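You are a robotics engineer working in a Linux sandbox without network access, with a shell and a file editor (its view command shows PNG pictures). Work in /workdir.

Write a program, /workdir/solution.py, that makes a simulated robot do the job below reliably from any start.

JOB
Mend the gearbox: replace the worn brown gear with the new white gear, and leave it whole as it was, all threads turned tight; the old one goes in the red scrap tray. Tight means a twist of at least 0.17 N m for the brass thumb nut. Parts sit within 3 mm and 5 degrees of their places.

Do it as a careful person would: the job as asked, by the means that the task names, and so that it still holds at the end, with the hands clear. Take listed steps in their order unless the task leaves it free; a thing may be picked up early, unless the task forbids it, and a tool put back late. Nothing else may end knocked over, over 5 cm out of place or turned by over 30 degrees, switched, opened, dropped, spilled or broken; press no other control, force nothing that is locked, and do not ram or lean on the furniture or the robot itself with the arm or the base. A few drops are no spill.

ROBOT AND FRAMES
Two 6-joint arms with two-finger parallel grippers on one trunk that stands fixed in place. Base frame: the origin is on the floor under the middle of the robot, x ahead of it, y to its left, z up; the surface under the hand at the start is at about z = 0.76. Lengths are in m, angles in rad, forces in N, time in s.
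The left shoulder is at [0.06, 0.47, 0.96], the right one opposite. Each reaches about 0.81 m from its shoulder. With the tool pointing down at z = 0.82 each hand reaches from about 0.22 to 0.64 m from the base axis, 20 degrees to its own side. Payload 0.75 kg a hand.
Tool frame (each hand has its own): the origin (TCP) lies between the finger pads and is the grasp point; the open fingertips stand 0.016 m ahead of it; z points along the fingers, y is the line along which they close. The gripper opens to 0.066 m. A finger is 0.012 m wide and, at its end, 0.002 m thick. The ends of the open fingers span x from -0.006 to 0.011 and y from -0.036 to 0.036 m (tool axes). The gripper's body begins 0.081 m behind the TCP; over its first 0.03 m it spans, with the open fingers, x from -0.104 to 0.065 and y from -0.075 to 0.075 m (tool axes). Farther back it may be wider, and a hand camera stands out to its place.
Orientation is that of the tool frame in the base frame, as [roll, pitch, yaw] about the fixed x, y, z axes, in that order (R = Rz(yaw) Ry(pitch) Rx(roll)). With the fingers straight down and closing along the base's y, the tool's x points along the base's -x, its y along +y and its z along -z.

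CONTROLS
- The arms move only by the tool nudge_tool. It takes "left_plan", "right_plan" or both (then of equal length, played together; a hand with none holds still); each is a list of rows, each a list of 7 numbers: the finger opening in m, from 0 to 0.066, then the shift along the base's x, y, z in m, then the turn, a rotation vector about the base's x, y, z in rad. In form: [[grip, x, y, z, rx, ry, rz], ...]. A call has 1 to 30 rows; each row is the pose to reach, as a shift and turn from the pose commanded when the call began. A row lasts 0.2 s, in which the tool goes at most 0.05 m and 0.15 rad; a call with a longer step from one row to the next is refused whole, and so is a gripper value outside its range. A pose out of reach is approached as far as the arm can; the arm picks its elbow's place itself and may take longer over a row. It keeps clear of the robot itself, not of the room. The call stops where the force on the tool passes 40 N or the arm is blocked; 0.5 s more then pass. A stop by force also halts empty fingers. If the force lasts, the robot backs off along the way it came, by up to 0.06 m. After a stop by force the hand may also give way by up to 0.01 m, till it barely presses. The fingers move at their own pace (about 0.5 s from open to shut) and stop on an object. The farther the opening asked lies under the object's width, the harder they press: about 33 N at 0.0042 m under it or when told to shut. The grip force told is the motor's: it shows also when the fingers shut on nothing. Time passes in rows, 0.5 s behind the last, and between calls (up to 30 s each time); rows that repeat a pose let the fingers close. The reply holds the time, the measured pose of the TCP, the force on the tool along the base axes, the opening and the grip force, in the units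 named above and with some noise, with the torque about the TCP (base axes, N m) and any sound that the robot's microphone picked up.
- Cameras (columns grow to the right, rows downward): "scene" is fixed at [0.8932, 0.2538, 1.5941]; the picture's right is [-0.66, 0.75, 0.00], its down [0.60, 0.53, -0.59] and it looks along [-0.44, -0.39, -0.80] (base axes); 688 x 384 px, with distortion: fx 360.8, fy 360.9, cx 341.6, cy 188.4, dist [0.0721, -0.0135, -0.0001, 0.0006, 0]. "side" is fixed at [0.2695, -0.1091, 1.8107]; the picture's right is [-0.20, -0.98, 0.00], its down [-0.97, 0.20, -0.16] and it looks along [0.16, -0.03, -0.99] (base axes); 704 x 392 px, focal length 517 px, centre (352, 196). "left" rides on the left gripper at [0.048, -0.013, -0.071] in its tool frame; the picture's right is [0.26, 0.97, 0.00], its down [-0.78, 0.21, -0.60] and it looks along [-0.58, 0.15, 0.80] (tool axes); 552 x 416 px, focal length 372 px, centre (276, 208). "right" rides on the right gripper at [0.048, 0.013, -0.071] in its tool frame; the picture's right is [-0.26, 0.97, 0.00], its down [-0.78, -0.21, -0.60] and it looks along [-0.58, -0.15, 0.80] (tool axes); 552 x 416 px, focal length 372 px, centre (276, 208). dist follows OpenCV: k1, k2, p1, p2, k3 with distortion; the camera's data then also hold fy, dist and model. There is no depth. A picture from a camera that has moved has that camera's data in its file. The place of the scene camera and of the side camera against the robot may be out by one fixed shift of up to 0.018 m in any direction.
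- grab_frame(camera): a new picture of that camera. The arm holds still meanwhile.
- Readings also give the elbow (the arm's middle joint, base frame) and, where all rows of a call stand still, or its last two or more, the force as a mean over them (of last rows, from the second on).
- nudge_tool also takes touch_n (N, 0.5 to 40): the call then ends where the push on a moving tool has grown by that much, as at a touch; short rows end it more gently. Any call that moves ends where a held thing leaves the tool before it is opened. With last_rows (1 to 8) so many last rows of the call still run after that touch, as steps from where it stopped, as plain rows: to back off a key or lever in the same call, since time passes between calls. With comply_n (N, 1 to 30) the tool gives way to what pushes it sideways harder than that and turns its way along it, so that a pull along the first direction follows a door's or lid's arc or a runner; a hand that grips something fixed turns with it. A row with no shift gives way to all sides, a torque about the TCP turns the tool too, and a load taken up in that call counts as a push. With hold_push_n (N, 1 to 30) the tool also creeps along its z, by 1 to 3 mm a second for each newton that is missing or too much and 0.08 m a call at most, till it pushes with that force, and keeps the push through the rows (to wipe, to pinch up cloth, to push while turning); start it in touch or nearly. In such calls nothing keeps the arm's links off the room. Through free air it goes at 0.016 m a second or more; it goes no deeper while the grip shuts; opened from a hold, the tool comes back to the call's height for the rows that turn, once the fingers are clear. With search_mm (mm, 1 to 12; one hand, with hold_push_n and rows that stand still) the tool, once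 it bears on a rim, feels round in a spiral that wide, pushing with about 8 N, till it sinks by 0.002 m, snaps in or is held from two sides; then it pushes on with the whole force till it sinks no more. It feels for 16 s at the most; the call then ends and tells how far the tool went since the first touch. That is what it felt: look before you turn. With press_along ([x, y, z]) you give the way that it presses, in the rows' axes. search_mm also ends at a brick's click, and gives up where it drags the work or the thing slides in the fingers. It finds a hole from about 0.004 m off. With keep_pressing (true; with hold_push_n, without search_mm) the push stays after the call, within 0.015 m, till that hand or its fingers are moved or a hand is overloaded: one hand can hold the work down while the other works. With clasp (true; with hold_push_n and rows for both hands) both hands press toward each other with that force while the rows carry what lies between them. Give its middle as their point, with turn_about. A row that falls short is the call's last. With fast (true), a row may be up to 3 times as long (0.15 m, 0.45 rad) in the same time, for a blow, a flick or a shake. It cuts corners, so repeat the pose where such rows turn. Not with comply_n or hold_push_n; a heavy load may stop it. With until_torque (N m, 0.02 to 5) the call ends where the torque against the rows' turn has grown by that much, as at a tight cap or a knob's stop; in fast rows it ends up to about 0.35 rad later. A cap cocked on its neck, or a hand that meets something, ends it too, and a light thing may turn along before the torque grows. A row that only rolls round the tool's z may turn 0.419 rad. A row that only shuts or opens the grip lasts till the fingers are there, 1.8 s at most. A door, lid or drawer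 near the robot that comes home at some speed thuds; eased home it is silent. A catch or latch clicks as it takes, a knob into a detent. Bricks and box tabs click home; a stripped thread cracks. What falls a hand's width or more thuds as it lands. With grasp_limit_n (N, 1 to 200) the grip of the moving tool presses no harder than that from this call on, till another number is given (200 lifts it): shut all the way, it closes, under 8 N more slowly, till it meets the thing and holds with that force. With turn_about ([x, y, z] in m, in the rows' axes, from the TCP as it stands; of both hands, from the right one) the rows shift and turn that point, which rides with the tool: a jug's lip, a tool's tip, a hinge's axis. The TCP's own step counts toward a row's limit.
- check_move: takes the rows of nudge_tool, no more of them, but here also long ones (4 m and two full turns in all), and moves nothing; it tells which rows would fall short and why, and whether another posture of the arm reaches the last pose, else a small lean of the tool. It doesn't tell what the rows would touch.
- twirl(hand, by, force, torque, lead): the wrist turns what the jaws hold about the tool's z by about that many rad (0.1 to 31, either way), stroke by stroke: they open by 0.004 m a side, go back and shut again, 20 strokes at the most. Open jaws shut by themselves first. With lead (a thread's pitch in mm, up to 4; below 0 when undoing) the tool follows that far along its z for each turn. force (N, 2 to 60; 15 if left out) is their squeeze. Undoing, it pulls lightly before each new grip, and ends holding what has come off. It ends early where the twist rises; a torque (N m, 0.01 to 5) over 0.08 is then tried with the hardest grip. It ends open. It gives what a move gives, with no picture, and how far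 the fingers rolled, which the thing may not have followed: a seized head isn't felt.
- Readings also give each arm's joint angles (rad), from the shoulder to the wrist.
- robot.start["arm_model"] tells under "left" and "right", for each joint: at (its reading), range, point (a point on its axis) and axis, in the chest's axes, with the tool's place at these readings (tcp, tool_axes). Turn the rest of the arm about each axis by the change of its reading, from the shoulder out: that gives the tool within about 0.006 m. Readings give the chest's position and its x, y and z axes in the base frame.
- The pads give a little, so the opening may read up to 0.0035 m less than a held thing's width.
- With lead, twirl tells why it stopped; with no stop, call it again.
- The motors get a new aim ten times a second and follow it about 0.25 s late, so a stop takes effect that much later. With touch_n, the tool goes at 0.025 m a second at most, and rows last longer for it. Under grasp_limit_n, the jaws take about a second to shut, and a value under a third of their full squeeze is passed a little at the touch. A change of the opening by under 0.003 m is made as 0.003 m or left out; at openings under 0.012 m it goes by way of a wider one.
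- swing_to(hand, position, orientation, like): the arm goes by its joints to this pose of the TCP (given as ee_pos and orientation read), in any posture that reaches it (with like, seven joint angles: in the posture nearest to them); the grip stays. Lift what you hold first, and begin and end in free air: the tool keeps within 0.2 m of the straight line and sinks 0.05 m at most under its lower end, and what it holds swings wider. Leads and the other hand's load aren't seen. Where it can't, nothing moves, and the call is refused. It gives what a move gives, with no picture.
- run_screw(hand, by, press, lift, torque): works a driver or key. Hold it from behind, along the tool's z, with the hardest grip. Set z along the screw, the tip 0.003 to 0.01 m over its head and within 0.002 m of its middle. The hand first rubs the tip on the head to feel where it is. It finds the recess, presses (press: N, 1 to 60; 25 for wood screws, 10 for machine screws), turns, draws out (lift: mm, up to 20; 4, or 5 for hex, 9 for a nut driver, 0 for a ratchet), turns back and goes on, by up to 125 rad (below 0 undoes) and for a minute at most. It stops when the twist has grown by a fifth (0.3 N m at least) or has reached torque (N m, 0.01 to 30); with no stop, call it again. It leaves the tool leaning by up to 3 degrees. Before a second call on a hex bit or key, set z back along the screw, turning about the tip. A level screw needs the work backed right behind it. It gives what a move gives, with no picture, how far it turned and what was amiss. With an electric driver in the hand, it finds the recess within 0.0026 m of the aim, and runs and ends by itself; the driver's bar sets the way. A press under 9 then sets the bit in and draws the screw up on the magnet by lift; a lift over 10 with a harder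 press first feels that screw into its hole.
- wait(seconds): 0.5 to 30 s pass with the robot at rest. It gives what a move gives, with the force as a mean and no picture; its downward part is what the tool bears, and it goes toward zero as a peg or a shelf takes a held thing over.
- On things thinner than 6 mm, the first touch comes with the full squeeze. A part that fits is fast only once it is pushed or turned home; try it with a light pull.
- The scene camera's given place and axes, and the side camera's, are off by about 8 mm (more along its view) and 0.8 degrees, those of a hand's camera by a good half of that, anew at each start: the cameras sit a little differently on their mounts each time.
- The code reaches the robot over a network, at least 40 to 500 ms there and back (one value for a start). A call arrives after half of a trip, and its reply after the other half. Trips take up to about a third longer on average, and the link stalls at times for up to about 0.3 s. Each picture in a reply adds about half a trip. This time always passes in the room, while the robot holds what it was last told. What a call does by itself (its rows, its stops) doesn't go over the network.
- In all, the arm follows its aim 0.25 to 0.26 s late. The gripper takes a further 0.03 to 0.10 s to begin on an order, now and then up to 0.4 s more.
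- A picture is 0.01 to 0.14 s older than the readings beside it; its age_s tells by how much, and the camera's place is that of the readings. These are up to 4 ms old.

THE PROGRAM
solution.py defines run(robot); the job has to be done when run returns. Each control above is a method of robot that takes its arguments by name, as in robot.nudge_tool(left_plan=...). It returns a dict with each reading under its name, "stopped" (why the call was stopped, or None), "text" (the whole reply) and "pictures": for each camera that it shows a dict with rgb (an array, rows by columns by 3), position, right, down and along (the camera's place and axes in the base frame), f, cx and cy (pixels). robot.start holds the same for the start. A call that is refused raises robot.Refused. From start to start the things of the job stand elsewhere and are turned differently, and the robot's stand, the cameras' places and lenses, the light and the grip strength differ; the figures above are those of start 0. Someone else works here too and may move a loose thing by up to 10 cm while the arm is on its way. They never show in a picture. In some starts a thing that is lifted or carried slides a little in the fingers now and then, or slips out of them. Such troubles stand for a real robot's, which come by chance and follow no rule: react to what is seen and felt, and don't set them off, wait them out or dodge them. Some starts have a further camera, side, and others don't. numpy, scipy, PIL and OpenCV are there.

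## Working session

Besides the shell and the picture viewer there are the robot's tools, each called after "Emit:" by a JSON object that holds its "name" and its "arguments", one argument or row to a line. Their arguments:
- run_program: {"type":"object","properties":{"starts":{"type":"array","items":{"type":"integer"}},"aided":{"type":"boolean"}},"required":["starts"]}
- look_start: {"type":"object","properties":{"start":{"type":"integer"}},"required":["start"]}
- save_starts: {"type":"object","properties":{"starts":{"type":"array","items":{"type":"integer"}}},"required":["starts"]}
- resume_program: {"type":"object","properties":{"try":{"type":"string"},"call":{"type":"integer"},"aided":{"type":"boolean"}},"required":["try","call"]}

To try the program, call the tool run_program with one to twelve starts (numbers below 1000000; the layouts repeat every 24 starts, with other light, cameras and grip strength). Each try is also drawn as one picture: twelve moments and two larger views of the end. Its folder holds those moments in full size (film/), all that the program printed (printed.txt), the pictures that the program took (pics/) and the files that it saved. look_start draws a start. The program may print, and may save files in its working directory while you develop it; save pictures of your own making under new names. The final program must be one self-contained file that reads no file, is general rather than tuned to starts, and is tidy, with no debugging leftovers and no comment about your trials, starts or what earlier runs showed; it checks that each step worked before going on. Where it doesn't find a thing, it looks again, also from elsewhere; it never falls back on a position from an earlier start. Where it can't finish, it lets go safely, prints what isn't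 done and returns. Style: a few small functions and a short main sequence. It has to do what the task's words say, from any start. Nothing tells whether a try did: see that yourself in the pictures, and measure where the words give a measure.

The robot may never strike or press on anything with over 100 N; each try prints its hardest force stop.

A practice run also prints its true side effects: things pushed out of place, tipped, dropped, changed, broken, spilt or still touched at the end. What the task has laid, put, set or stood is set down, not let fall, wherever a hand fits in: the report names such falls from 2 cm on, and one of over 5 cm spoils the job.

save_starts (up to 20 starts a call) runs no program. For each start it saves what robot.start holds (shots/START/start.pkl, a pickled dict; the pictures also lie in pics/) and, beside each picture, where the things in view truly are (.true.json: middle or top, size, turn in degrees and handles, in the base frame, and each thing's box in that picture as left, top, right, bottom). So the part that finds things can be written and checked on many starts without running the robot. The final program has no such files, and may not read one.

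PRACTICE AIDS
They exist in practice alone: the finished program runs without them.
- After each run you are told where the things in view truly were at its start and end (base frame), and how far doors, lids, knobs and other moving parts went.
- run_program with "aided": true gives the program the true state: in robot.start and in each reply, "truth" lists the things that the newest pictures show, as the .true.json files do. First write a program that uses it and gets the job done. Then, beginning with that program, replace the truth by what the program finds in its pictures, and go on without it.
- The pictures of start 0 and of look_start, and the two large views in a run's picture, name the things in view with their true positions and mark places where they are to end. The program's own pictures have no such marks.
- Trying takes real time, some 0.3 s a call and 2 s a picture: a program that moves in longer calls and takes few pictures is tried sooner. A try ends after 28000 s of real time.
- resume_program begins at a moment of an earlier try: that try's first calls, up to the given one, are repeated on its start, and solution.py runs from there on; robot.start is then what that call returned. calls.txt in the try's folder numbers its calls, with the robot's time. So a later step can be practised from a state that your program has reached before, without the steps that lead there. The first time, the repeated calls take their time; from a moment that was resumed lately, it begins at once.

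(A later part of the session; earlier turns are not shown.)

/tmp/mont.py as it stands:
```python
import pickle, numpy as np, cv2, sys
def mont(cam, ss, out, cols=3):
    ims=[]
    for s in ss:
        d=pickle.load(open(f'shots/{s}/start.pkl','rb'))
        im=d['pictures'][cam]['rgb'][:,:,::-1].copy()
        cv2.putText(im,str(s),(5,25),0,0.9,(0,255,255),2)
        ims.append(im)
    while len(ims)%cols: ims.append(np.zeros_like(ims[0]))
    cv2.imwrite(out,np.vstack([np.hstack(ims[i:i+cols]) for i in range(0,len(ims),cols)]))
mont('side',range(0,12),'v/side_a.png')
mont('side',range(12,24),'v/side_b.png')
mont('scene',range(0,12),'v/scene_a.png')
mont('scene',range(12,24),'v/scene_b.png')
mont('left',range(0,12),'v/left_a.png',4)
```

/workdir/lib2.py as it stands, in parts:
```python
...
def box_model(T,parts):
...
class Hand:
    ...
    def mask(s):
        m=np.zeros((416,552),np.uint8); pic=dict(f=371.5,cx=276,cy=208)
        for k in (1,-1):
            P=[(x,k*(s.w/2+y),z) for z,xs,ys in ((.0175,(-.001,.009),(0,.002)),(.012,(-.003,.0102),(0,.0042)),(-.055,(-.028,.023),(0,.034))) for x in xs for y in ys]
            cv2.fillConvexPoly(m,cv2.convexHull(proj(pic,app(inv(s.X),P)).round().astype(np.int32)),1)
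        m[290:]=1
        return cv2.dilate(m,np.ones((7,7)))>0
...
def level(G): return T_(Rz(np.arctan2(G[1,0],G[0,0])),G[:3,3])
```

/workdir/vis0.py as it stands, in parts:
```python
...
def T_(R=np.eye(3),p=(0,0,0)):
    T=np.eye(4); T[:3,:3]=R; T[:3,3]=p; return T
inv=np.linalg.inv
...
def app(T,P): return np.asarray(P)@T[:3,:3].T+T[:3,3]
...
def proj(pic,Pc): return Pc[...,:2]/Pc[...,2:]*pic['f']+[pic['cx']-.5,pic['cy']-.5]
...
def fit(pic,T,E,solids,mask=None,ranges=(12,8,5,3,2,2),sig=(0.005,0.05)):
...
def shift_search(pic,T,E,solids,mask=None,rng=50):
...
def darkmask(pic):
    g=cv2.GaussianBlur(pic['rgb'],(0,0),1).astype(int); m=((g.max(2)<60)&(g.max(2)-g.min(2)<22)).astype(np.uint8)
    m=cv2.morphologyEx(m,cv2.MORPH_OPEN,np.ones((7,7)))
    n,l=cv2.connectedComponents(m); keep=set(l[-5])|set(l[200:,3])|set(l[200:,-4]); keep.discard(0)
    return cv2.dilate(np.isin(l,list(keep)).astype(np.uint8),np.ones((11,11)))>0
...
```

```bash
cd /workdir && ls runs/017_start2 | head -100 && cat runs/017_start2/printed.txt | head -150; cat mont.py
```

```text
calls.txt
film
film.png
fit_005.png
fit_008.png
fit_014.png
fit_017.png
fit_029.png
fit_034.png
fit_042.png
log_000.pkl
log_001.pkl
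log_002.pkl
log_003.pkl
log_004.pkl
log_005.pkl
log_006.pkl
log_007.pkl
log_008.pkl
log_009.pkl
log_010.pkl
log_011.pkl
log_012.pkl
log_013.pkl
log_014.pkl
log_015.pkl
log_016.pkl
log_017.pkl
log_018.pkl
log_019.pkl
log_020.pkl
log_021.pkl
log_022.pkl
log_023.pkl
log_024.pkl
log_025.pkl
log_026.pkl
log_027.pkl
log_028.pkl
log_029.pkl
log_030.pkl
log_031.pkl
log_032.pkl
log_033.pkl
log_034.pkl
log_035.pkl
log_036.pkl
log_037.pkl
log_038.pkl
log_039.pkl
log_040.pkl
log_041.pkl
log_042.pkl
log_043.pkl
log_044.pkl
log_045.pkl
log_046.pkl
log_047.pkl
log_048.pkl
pics
printed.txt
see_001.png
see_002.png
see_003.png
see_004.png
see_006.png
see_007.png
see_009.png
see_010.png
see_011.png
see_012.png
see_013.png
see_015.png
see_016.png
see_018.png
see_019.png
see_020.png
see_025.png
see_026.png
see_027.png
see_028.png
see_030.png
see_031.png
see_035.png
see_036.png
see_037.png
see_038.png
see_039.png
see_043.png
see_044.png
see_045.png
see_046.png
see_047.png
solution.py
state.pkl
hover p [10.26 -0.02 28.48] z [ 0.08 -0.19] F [-0.1 -1.3  2.6] M [0.05 0.   0.01] w 36.0 0.2 t 474
at p [10.76  0.53  0.78] z [0.18 0.07] F [0.4 0.2 1.5] M [ 0.03 -0.08  0.03] w 36.0 0.2 t 476
at p [ 7.57 -0.3   2.09] z [-0.07  0.23] F [-2.3 -0.2  1.5] M [ 0.04 -0.12  0.  ] w 36.0 0.0 t 479
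grip p [ 8.33 -0.57  1.76] z [0.09 0.16] F [-2.5 -1.5  3.7] M [ 0.03 -0.12  0.02] w 17.4 32.8 t 481
lift p [ 4.36  2.78 60.68] z [-0.45  0.4 ] F [ 0.5  0.9 -5.9] M [-0.04 -0.11 -0.06] w 17.4 33.0 t 485
held [-0.53  0.01 18.55] 1.0 [('clutch', 0.894, -103.0, 0), ('worn b', 0.818, -107.0, 0)]
  err [ 2.71 -1.13 -3.26] 0.82
  err [-0.43 -0.3  -0.  ] 0.8
down p [ 8.58 -0.5  39.17] z [-0.28 -0.  ] F [0.9 0.8 3.5] M [-0.04  0.07 -0.06] w 17.4 33.5 t 494
   bottom [ 8.01 -0.3  20.62]
lift p [ 6.96  1.97 59.34] z [-0.15  0.06] F [ 0.5  0.6 -5.3] M [ 0.13 -0.04  0.05] w 17.4 33.1 t 496
held [-0.5   0.03 18.51] 0.9705882352941176 [('clutch', 0.893, -103.0, 0), ('worn b', 0.818, -107.0, 0)]
  err [ 1.54 -1.42 -2.64] 0.85
  err [-0.43 -0.46  0.5 ] 0.82
  err [ 0.41  0.68 -0.45] 0.77
  err [-0.09 -1.18  0.64] 0.82
  err [ 0.33  0.67 -0.46] 0.78
down p [ 9.61  0.53 48.64] z [-0.24  0.77] F [ 1.9  0.4 14.6] M [-0.04  0.14 -0.01] w 17.4 33.7 t 514
   bottom [ 9.07  0.95 30.13]
   stopped: stopped in row 2 (right hand): it sank and bears again, or is held from two sides; the commanded pose is now t
['chest position: [-0.0002, 0.0, 0.96]', 'chest axes: [[1.0, 0.0, 0.0001], [0.0, 1.0, 0.0], [-0.0001, 0.0, 1.0]]', 'stopped in row 2 (right hand): it sank and bears again, or is held from two sides; the commanded pose is now the measured one']
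search p [ 8.66 -0.12  1.47] z [-0.32  0.52] F [0.8 1.  0.8] M [ 0.03 -0.09 -0.03] w 17.4 32.7 t 518
   bottom [  8.09   0.23 -17.03]
lift p [ 5.67  2.87 60.1 ] z [-0.22  0.5 ] F [-0.1  0.  -5.8] M [ 0.07 -0.07  0.02] w 17.4 33.0 t 522
held [-0.51  0.02 18.52] 1.0 [('clutch', 0.894, -103.0, 0), ('worn b', 0.818, -107.0, 0)]
  err [ 1.23 -1.74 -2.49] 0.83
  err [-0.36 -0.31 -0.12] 0.77
down p [ 8.68 -0.57 39.67] z [-0.21  0.51] F [2.6 1.8 4.8] M [-0.01  0.08  0.13] w 17.4 33.1 t 531
   bottom [ 8.13 -0.22 21.15]
lift p [ 6.2   1.62 61.07] z [ 0.06 -0.17] F [-2.1  0.  -4.4] M [ 0.   -0.1   0.04] w 17.4 33.3 t 533
held [-0.54  0.   18.57] 1.0 [('clutch', 0.895, -103.0, 0), ('worn b', 0.818, -107.0, 0)]
  err [ 3.25 -1.07 -1.66] 0.83
  err [-0.63  0.08  1.41] 0.79
  err [-0.01  0.3  -0.05] 0.77
down p [11.21  0.77 48.59] z [-0.42  0.6 ] F [ 1.5  1.8 15.3] M [-0.03  0.16  0.03] w 17.4 32.6 t 545
   bottom [10.58  1.18 30.02]
   stopped: stopped in row 2 (right hand): it sank and bears again, or is held from two sides; the commanded pose is now t
['chest position: [-0.0002, 0.0, 0.96]', 'chest axes: [[1.0, 0.0, 0.0001], [0.0, 1.0, 0.0], [-0.0001, 0.0, 1.0]]', 'stopped in row 2 (right hand): it sank and bears again, or is held from two sides; the commanded pose is now the measured one']
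search p [ 8.13 -0.2   1.64] z [0.12 0.24] F [-1.2  0.   2.1] M [ 0.01 -0.09 -0.05] w 17.4 33.2 t 557
   bottom [  7.68   0.1  -16.94]
seat p [8.06 0.13 1.66] z [0.01 0.28] F [0.4 0.3 3.3] M [-0.12  0.18  0.  ] w 17.4 32.1 t 559
   bottom [  7.57   0.44 -16.91]
[('clutch', 0.835, -103.0, 0), ('worn b', 0.818, -107.0, 0)]
over p [ 329.06 -601.17  793.24] z [-0.12  0.03] F [ 1.  -1.8  1.9] M [-0.05 -0.05  0.05] w 17.4 33.4 t 572
   stopped: stopped in row 7 (right hand): the force on the tool changed by as much as was asked; the commanded pose now l
touch 778.5 p [ 329.5  -601.16  776.98] z [-0.09  0.11] F [-2.3  2.1  0.6] M [-0.13 -0.12 -0.08] w 17.4 33.0 t 574
open p [ 329.79 -601.36  776.99] z [0.01 0.06] F [ 1.7 -0.6  0. ] M [ 0.1   0.08 -0.05] w 45.5 0.1 t 576
hover p [ 6.64 -1.63 31.46] z [-0.11  0.3 ] F [1.6 0.5 3. ] M [ 0.01 -0.05 -0.03] w 35.4 0.1 t 585
at p [  9.9    0.67 -11.41] z [-0.09 -0.04] F [ 2.  -0.8  2.7] M [-0.06  0.11  0.03] w 35.4 0.0 t 588
at p [  8.3  -1.2 -10.9] z [0.34 0.01] F [-1.5 -0.1  2.6] M [ 0.09 -0.06  0.1 ] w 35.4 0.0 t 591
at p [  7.63   0.46 -10.63] z [0.04 0.01] F [2.2 0.3 3.1] M [-0.03  0.12  0.02] w 35.4 0.0 t 594
grip p [  7.88   0.21 -10.74] z [ 0.14 -0.03] F [-1.5 -0.7  2.4] M [ 0.07 -0.16  0.01] w 13.9 32.6 t 595
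lift p [ 5.49  3.11 67.59] z [-0.06 -0.  ] F [ 0.3  0.3 -6. ] M [ 0.09 -0.05 -0.04] w 13.9 32.5 t 600
held [ 1.98  0.86 23.86] 0.4084507042253521 [('worn b', 0.897, -107.0, 0)]
  err [ 2.26 -0.35 -0.54] 0.79
  err [ 0.12  0.35 -0.5 ] 0.8
down p [ 4.59  4.43 57.52] z [-0.49  0.93] F [ 5.5  2.4 12.7] M [-0.14  0.23  0.02] w 13.9 32.7 t 609
   bottom [ 5.86  3.24 33.62]
['the right tool went since the first touch: [-0.005, -0.0017, -0.0561]', 'chest position: [-0.0001, -0.0001, 0.96]', 'chest axes: [[1.0, 0.0, 0.0], [0.0, 1.0, 0.0001], [0.0, -0.0001, 1.0]]']
search p [ 7.81 -0.36  1.57] z [-0.03  1.41] F [ 3.  -2.7  4.6] M [-0.04  0.17  0.08] w 13.9 32.9 t 631
   bottom [  9.26  -1.37 -22.32]
seat p [  7.9    0.19 -10.4 ] z [-0.26  1.27] F [-4.4 -4.2 13.8] M [-0.11  0.29  0.07] w 13.9 32.6 t 633
   bottom [  9.24  -0.89 -34.3 ]
[('worn b', 0.819, -105.0, 1)]
wiggle p [  7.71   0.23 -10.73] z [0.01 1.43] F [-13.   -8.5  10.9] M [ 0.29 -0.03  0.17] w 13.9 32.9 t 635
wiggle p [  7.64   0.15 -10.9 ] z [-0.64  0.89] F [-4.5 -2.4 14.2] M [-0.24  0.36 -0.18] w 13.9 33.2 t 637
wiggle p [  7.73   0.37 -10.91] z [-0.46  1.24] F [-3.  -4.4 13.9] M [-0.13  0.37  0.2 ] w 13.9 33.1 t 638
[('worn b', 0.818, -104.0, 0)]
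lift p [-3.38 14.54 85.38] z [-2.41  2.87] F [-1.  -0.3 -5.5] M [ 0.09 -0.06 -0.17] w 13.9 33.1 t 644
held [ 2.02  0.96 23.16] 0.5 [('worn b', 0.915, -104.0, 2)]
  err [ 1.45 -4.51  6.28] 0.36
  err [1.7  1.75 8.26] 0.46
  err [0.04 2.72 7.51] 0.62
  err [-0.96  3.45  6.45] 0.68
  err [-1.31  3.59  6.01] 0.75
down p [-0.88 10.74 63.83] z [-2.68  3.05] F [6.  3.2 1.6] M [-0.09  0.08  0.05] w 13.9 33.2 t 662
   bottom [-0.35 10.43 40.57]
   stopped: stopped in row 2 (right hand): it sank and bears again, or is held from two sides; the commanded pose is now t
['chest position: [-0.0002, 0.0, 0.96]', 'chest axes: [[1.0, 0.0, 0.0001], [0.0, 1.0, 0.0], [-0.0001, 0.0, 1.0]]', 'stopped in row 2 (right hand): it sank and bears again, or is held from two sides; the commanded pose is now the measured one']
search p [-14.06  12.01   2.73] z [-3.3   3.75] F [0.5 0.6 1.8] M [ 0.04 -0.06 -0.02] w 13.9 32.9 t 676
   bottom [-13.78  11.99 -20.54]
seat p [-8.58  7.22  3.42] z [-6.03  6.87] F [19.4 13.3  1.6] M [-0.01  0.06 -0.04] w 13.9 33.0 t 680
   bottom [ -9.4    8.49 -19.8 ]
[('worn b', 0.827, -98.0, 7)]
wiggle p [-7.26  9.56  3.67] z [-6.01  7.28] F [21.5 11.9  0.9] M [0.05 0.09 0.16] w 13.9 33.0 t 681
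wiggle p [-9.27  5.4   3.25] z [-6.77  6.24] F [12.8  9.8  1.1] M [ 0.26 -0.33 -0.1 ] w 13.9 33.4 t 683
wiggle p [-8.44  6.9   3.36] z [-6.55  6.63] F [13.3  9.8  0.7] M [0.1  0.05 0.19] w 13.9 32.8 t 684
[('worn b', 0.827, -97.0, 7)]
lift p [ 3.22 -4.92 60.31] z [ 0.69 -0.99] F [ 3.4  4.9 -7.4] M [ 0.27 -0.22  0.14] w 13.9 32.6 t 690
held [ 1.85 -0.54 22.12] 0.3333333333333333 [('worn b', 0.888, -82.0, 63)]
  err [ 0.87 -1.21 -2.84] 0.66
  err [ 2.04  0.94 -2.37] 0.7
  err [ 2.25 -0.87 -0.17] 0.63
  err [ 2.61  2.05 -0.54] 0.72
  err [ 2.08 -1.39 -1.98] 0.61
down p [ 6.72 -1.07 52.21] z [-0.12  0.23] F [ 1.3  1.5 14.4] M [-0.03  0.02 -0.13] w 13.9 33.3 t 707
   bottom [ 8.6  -0.89 30.09]
['the right tool went since the first touch: [-0.0016, 0.0028, -0.0006]', 'chest position: [-0.0002, 0.0, 0.96]', 'chest axes: [[1.0, 0.0, 0.0001], [0.0, 1.0, 0.0], [-0.0001, 0.0, 1.0]]']
search p [ 4.12 -3.15 51.81] z [0.64 0.04] F [-5.8 -7.8  8. ] M [ 0.03 -0.15  0.1 ] w 13.9 32.8 t 724
   bottom [ 6.29 -3.05 29.71]
seat p [0.86 0.88 0.38] z [-0.65  0.98] F [-2.1 -2.1 18.9] M [0.11 0.17 0.06] w 13.9 33.4 t 729
   bottom [  2.53   1.34 -21.75]
[('worn b', 0.832, -31.0, 88)]
wiggle p [-0.63 -0.02  0.28] z [-0.52  1.35] F [-7.7 -3.7 16.4] M [0.25 0.1  0.17] w 13.9 32.6 t 730
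wiggle p [-0.84  4.75 -0.11] z [-2.    1.42] F [-2.1 -0.9 14.4] M [ 0.27 -0.09 -0.1 ] w 13.9 32.9 t 732
wiggle p [-1.28  3.65  0.02] z [-1.36  1.46] F [-0.9 -0.4 17.1] M [ 0.22 -0.07  0.23] w 13.9 32.6 t 734
[('worn b', 0.832, -29.0, 89)]
import sys, cv2, numpy as np, os
def mont(files,out,cols=3,scale=1.0,rot=False,crop=None):
    ims=[]
    for f in files:
        im=cv2.imread(f)
        if crop: im=im[crop[1]:crop[3],crop[0]:crop[2]]
        if rot: im=im[::-1,::-1].copy()
        im=cv2.resize(im,None,fx=scale,fy=scale,interpolation=cv2.INTER_CUBIC)
        cv2.putText(im,os.path.basename(f)[:-4],(5,18),0,0.6,(0,255,255),2)
        ims.append(im)
    H=max(i.shape[0] for i in ims); W=max(i.shape[1] for i in ims)
    ims=[np.pad(i,((0,H-i.shape[0]),(0,W-i.shape[1]),(0,0))) for i in ims]
    while len(ims)%cols: ims.append(np.zeros_like(ims[0]))
    cv2.imwrite(out,np.vstack([np.hstack(ims[i:i+cols]) for i in range(0,len(ims),cols)]))
if __name__=='__main__':
    mont(sys.argv[4:],sys.argv[1],int(sys.argv[2]),float(sys.argv[3]))
```

View /workdir/start0/pics/000_scene.png

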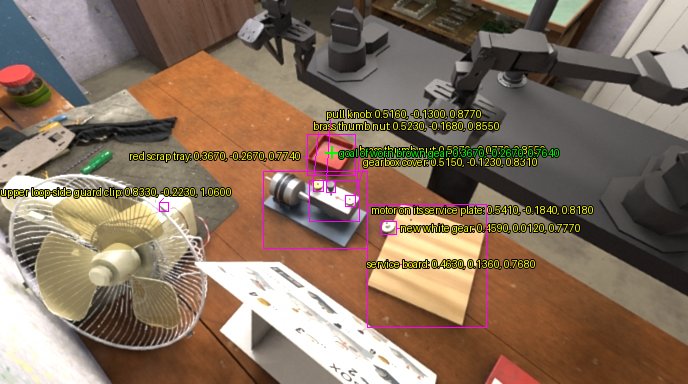

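```bash
cd /workdir && python mont.py v/a.png 2 0.8 runs/017_start2/fit_029.png runs/017_start2/fit_034.png runs/017_start2/see_028.png runs/017_start2/see_031.png
```

```text
(no output)
```

View /workdir/v/a.png

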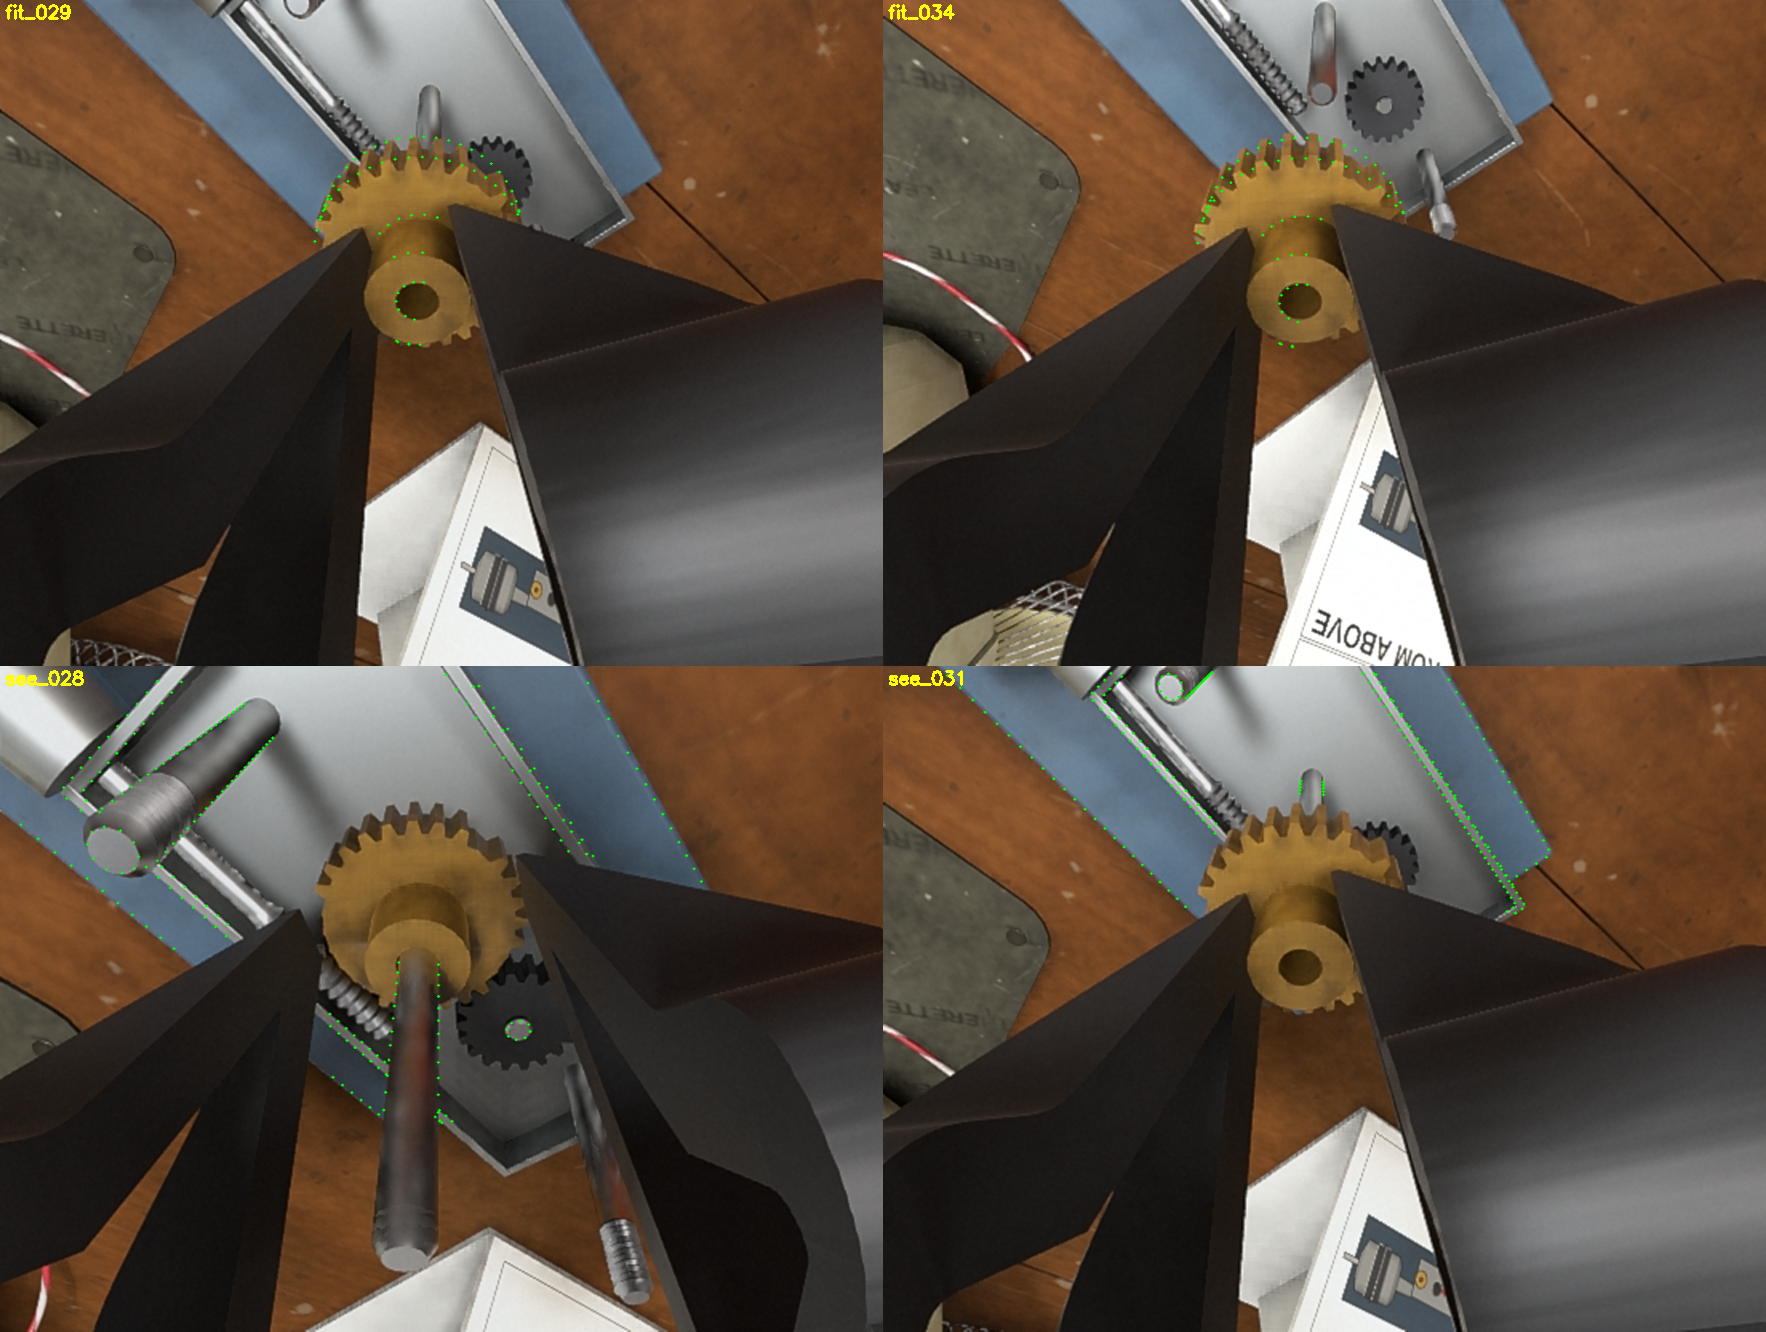

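```bash
cd /workdir && cat > /tmp/lay2.py <<'E'
import json,glob,numpy as np,pickle
L={}
for s in range(24):
    th={}
    for f in glob.glob(f'shots/{s}/pics/*.true.json')+glob.glob(f'shots/{s+24}/pics/*.true.json'):
        for t in json.load(open(f))['things']:
            if 'centre' in t: th.setdefault(t['name'],[]); 
            if 'centre' in t and not any(np.allclose(t['centre'],u['centre'],atol=.004) for u in th[t['name']]): th[t['name']].append(t)
    L[s]=th
    c=th.get('gearbox cover',[None])[0]; 
    if c is None: print(s,'no cover',list(th)); continue
    C=np.array(c['centre'][:2]); a=np.radians(c['yaw']); u=np.array([np.cos(a),np.sin(a)])
    o=[]
    for sh in ((.06,-.47),(.06,.47)):
        o.append([np.linalg.norm(C+k*u-sh).round(3) for k in (.046,.008,-.046)])
    g=th.get('new white gear',[{}])[0]; tr=th.get('red scrap tray',[{}])[0]
    gc=np.array(g.get('centre',[0,0,0]))
    print(s,C,c['yaw'],'R',*o[0],'L',*o[1],'gear',gc,g.get('tilt'),np.linalg.norm(gc[:2]-[.06,-.47]).round(2),np.linalg.norm(gc[:2]-[.06,.47]).round(2),'tray',tr.get('centre'))
print(sorted({k for s in L for k in L[s]}))
print(L[2])
E
python /tmp/lay2.py
```

```text
0 [ 0.515 -0.123] -80.0 R 0.553 0.569 0.595 L 0.789 0.755 0.707 gear [0.459 0.012 0.777] 26 0.63 0.61 tray [0.367, -0.267, 0.774]
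1 [0.466 0.09 ] -79.0 R 0.661 0.686 0.724 L 0.594 0.563 0.52 gear [0.473 0.279 0.779] 0 0.86 0.46 tray [0.323, -0.037, 0.774]
2 [ 0.487 -0.147] -102.0 R 0.502 0.529 0.571 L 0.783 0.756 0.72 gear [0.37  0.162 0.779] 0 0.7 0.44 tray [0.323, -0.223, 0.774]
3 [ 0.479 -0.059] -85.0 R 0.559 0.582 0.617 L 0.714 0.682 0.637 gear [0.412 0.195 0.779] 0 0.75 0.45 tray [0.32, -0.096, 0.774]
4 [0.46  0.153] -87.0 R 0.704 0.734 0.778 L 0.542 0.516 0.481 gear [0.299 0.371 0.779] 0 0.87 0.26 tray [0.326, 0.011, 0.774]
5 [ 0.484 -0.069] -100.0 R 0.547 0.577 0.621 L 0.717 0.691 0.656 gear [0.397 0.061 0.776] 20 0.63 0.53 tray [0.309, -0.219, 0.774]
6 [ 0.459 -0.029] -81.0 R 0.567 0.59 0.625 L 0.679 0.646 0.599 gear [0.442 0.189 0.779] 0 0.76 0.47 tray [0.313, -0.139, 0.774]
7 [0.491 0.145] -93.0 R 0.712 0.744 0.79 L 0.567 0.544 0.515 gear [0.388 0.429 0.779] 0 0.96 0.33 tray [0.308, 0.101, 0.774]
8 [ 0.488 -0.141] -85.0 R 0.517 0.536 0.566 L 0.786 0.753 0.707 gear [0.419 0.053 0.779] 0 0.63 0.55 tray [0.333, -0.294, 0.774]
9 [ 0.469 -0.064] -85.0 R 0.548 0.571 0.607 L 0.712 0.679 0.634 gear [0.306 0.103 0.779] 0 0.62 0.44 tray [0.306, -0.233, 0.774]
10 [ 0.464 -0.137] -85.0 R 0.499 0.519 0.551 L 0.77 0.736 0.689 gear [0.367 0.104 0.779] 0 0.65 0.48 tray [0.329, -0.236, 0.774]
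11 [ 0.476 -0.084] -87.0 R 0.539 0.562 0.598 L 0.731 0.699 0.655 gear [0.321 0.156 0.779] 0 0.68 0.41 tray [0.338, -0.197, 0.774]
12 [ 0.455 -0.161] -89.0 R 0.475 0.497 0.53 L 0.784 0.751 0.705 gear [0.406 0.092 0.779] 0 0.66 0.51 tray [0.332, -0.271, 0.774]
13 [ 0.485 -0.072] -91.0 R 0.551 0.577 0.615 L 0.725 0.695 0.654 gear [0.36  0.166 0.779] 0 0.7 0.43 tray [0.329, -0.214, 0.774]
14 [ 0.5   -0.156] -90.0 R 0.515 0.536 0.569 L 0.803 0.772 0.728 gear [0.422 0.098 0.779] 0 0.67 0.52 tray [0.354, -0.227, 0.774]
15 [ 0.538 -0.143] -100.0 R 0.548 0.574 0.612 L 0.809 0.783 0.747 gear [0.339 0.099 0.779] 0 0.63 0.46 tray [0.382, -0.256, 0.774]
16 [ 0.49  -0.104] -88.0 R 0.537 0.56 0.594 L 0.755 0.724 0.68 gear [0.446 0.109 0.779] 0 0.7 0.53 tray [0.31, -0.186, 0.774]
17 [ 0.484 -0.139] -97.0 R 0.506 0.532 0.571 L 0.777 0.748 0.708 gear [0.3   0.041 0.779] 0 0.56 0.49 tray [0.31, -0.302, 0.774]
18 [ 0.515 -0.089] -88.0 R 0.566 0.589 0.623 L 0.758 0.727 0.685 gear [0.408 0.127 0.779] 0 0.69 0.49 tray [0.371, -0.191, 0.774]
19 [0.493 0.161] -90.0 R 0.728 0.759 0.804 L 0.56 0.537 0.507 gear [0.369 0.363 0.779] 0 0.89 0.33 tray [0.337, -0.004, 0.774]
20 [ 0.477 -0.065] -98.0 R 0.546 0.575 0.618 L 0.711 0.684 0.647 gear [0.48  0.12  0.779] 0 0.72 0.55 tray [0.318, -0.195, 0.774]
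21 [ 0.469 -0.056] -84.0 R 0.554 0.577 0.612 L 0.706 0.673 0.628 gear [0.35  0.236 0.779] 0 0.76 0.37 tray [0.321, -0.131, 0.774]
22 [0.455 0.08 ] -83.0 R 0.644 0.671 0.712 L 0.592 0.561 0.52 gear [0.29  0.351 0.779] 0 0.85 0.26 tray [0.305, 0.009, 0.774]
23 [ 0.479 -0.065] -98.0 R 0.547 0.576 0.62 L 0.712 0.685 0.648 gear [0.295 0.192 0.776] 21 0.7 0.36 tray [0.319, -0.143, 0.774]
['brass thumb nut', 'capacitor meter', 'gearbox cover', 'leaflet', 'motor on its service plate', 'new black capacitor', 'new white capacitor', 'new white gear', 'pull knob', 'quick-connect test block', 'red motor lead', 'red scrap tray', 'service board', 'test block lid', 'upper loop-side guard clip']
{'motor on its service plate': [{'name': 'motor on its service plate', 'centre': [0.488, -0.214, 0.818], 'size': [0.28, 0.12, 0.116], 'yaw': -102.0, 'tilt': 0, 'foot_top_z': [0.76, 0.876], 'box': [292, 140, 387, 241]}], 'new white gear': [{'name': 'new white gear', 'centre': [0.37, 0.162, 0.779], 'size': [0.035, 0.035, 0.021], 'yaw': 35.0, 'tilt': 0, 'foot_top_z': [0.769, 0.79], 'box': [318, 331, 339, 353]}], 'gearbox cover': [{'name': 'gearbox cover', 'centre': [0.487, -0.147, 0.831], 'size': [0.115, 0.056, 0.03], 'yaw': -102.0, 'tilt': 0, 'foot_top_z': [0.816, 0.846], 'box': [311, 171, 365, 215]}], 'brass thumb nut': [{'name': 'brass thumb nut', 'centre': [0.496, -0.102, 0.855], 'size': [0.025, 0.025, 0.019], 'yaw': -102.0, 'tilt': 0, 'foot_top_z': [0.846, 0.865], 'box': [319, 185, 332, 198]}, {'name': 'brass thumb nut', 'centre': [0.477, -0.192, 0.855], 'size': [0.025, 0.025, 0.019], 'yaw': -102.0, 'tilt': 0, 'foot_top_z': [0.846, 0.865], 'box': [346, 162, 357, 175]}], 'pull knob': [{'name': 'pull knob', 'centre': [0.485, -0.155, 0.877], 'size': [0.022, 0.022, 0.026], 'yaw': -102.0, 'tilt': 0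, 'foot_top_z': [0.864, 0.89], 'box': [335, 163, 346, 178]}], 'red scrap tray': [{'name': 'red scrap tray', 'centre': [0.323, -0.223, 0.774], 'size': [0.11, 0.11, 0.028], 'yaw': -98.0, 'tilt': 0, 'foot_top_z': [0.76, 0.788], 'box': [388, 182, 434, 231]}], 'service board': [{'name': 'service board', 'centre': [0.408, 0.227, 0.768], 'size': [0.22, 0.25, 0.017], 'yaw': -84.0, 'tilt': 0, 'foot_top_z': [0.76, 0.777], 'box': [199, 298, 380, 392]}]}
```

```bash
cd /workdir && cat > /tmp/g1.py <<'E'
import sys,pickle
exec(open('/workdir/vis0.py').read()+open('/workdir/lib2.py').read())
def rectify(pic,T,z,half=.022,n=660):
    g=(np.arange(n)+.5)/n*2*half-half; X,Y=np.meshgrid(g,-g); P=np.stack([X,Y,0*X+z],-1)
    uv=proj(pic,app(T,P)).astype(np.float32); im=cv2.remap(pic['rgb'][:,:,::-1].copy(),uv[...,0],uv[...,1],cv2.INTER_CUBIC)
    return im
ims=[]
st=pickle.load(open('runs/017_start2/state.pkl','rb'))
for k in (24,27):
    e=pickle.load(open(f'runs/017_start2/log_{k:03d}.pkl','rb')); pic=e['pic']; T=inv(e['T']@e['X'])@st['G']
    T=shift_search(pic,T,*box_model(T,{'gear'}),darkmask(pic),40)
    T,i=fit(pic,T,*box_model(T,{'gear'}),darkmask(pic)); print(i['inl'])
    T=T@T_(p=[.008,0,-.038])
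    for z,rs in((.009,(.0175,.015,.0075)),(.021,(.0075,.0032))):
        im=rectify(pic,T,z)
        for r in rs: cv2.circle(im,(330,330),int(r*15000),(0,255,0),1)
        ims.append(im)
cv2.imwrite('v/a.png',np.vstack([np.hstack(ims[:2]),np.hstack(ims[2:])]))
E
python /tmp/g1.py
```

```text
0.36387434554973824
0.5047619047619047
```

View /workdir/v/a.png

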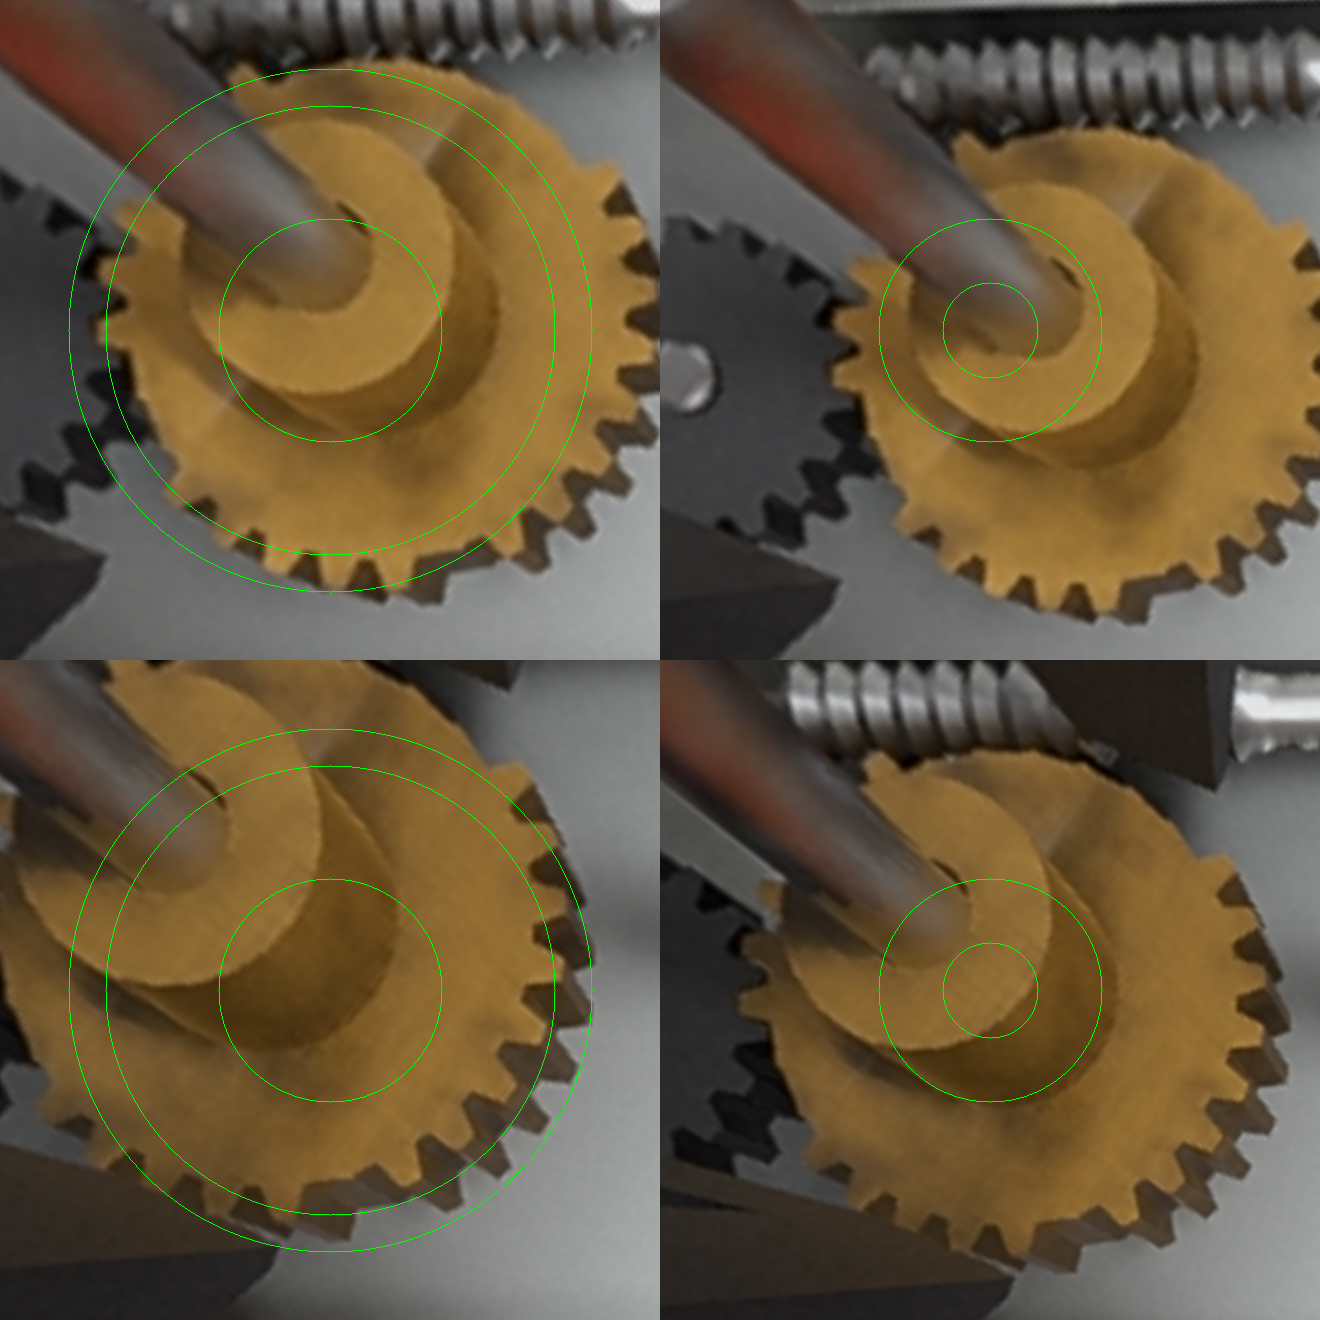

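```bash
cd /workdir && cat > /tmp/g1.py <<'E'
import sys,pickle
exec(open('/workdir/vis0.py').read()+open('/workdir/lib2.py').read())
def rectify(pic,T,z,half=.022,n=660):
    g=(np.arange(n)+.5)/n*2*half-half; X,Y=np.meshgrid(g,-g); P=np.stack([X,Y,0*X+z],-1)
    uv=proj(pic,app(T,P)).astype(np.float32); im=cv2.remap(pic['rgb'][:,:,::-1].copy(),uv[...,0],uv[...,1],cv2.INTER_CUBIC)
    return im
def msk(e):
    h=Hand.__new__(Hand); h.h=e['h']; h.r=e['r']; h.X=e['X']; return h.mask()
ims=[]
G=level(pickle.load(open('runs/016_start2/state.pkl','rb'))['G'])
if __name__=='__main__':
  for k in (0,1,2,3,24,25,26,27):
    e=pickle.load(open(f'runs/017_start2/log_{k:03d}.pkl','rb')); pic=e['pic']; C=e['T']@e['X']; T=inv(C)@G; m=msk(e)
    if k==0: T=shift_search(pic,T,*box_model(T,{'gear'}),m,40)
    T,i=fit(pic,T,*box_model(T,{'gear'}),m); print(i['inl']); G=level(C@T)
    T=T@T_(p=[.008,0,-.038])
    if k in(24,27):
      for z,rs in((.009,(.0175,.015,.0075)),(.021,(.0075,.0032))):
        im=rectify(pic,T,z)
        for r in rs: cv2.circle(im,(330,330),int(r*15000),(0,255,0),1)
        ims.append(im)
  cv2.imwrite('v/a.png',np.vstack([np.hstack(ims[:2]),np.hstack(ims[2:])]))
E
python /tmp/g1.py
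```

```text
0.8888888888888888
0.8075801749271136
0.7563636363636363
0.7964912280701755
0.8044077134986226
0.7366071428571429
0.7612612612612613
0.7366071428571429
```

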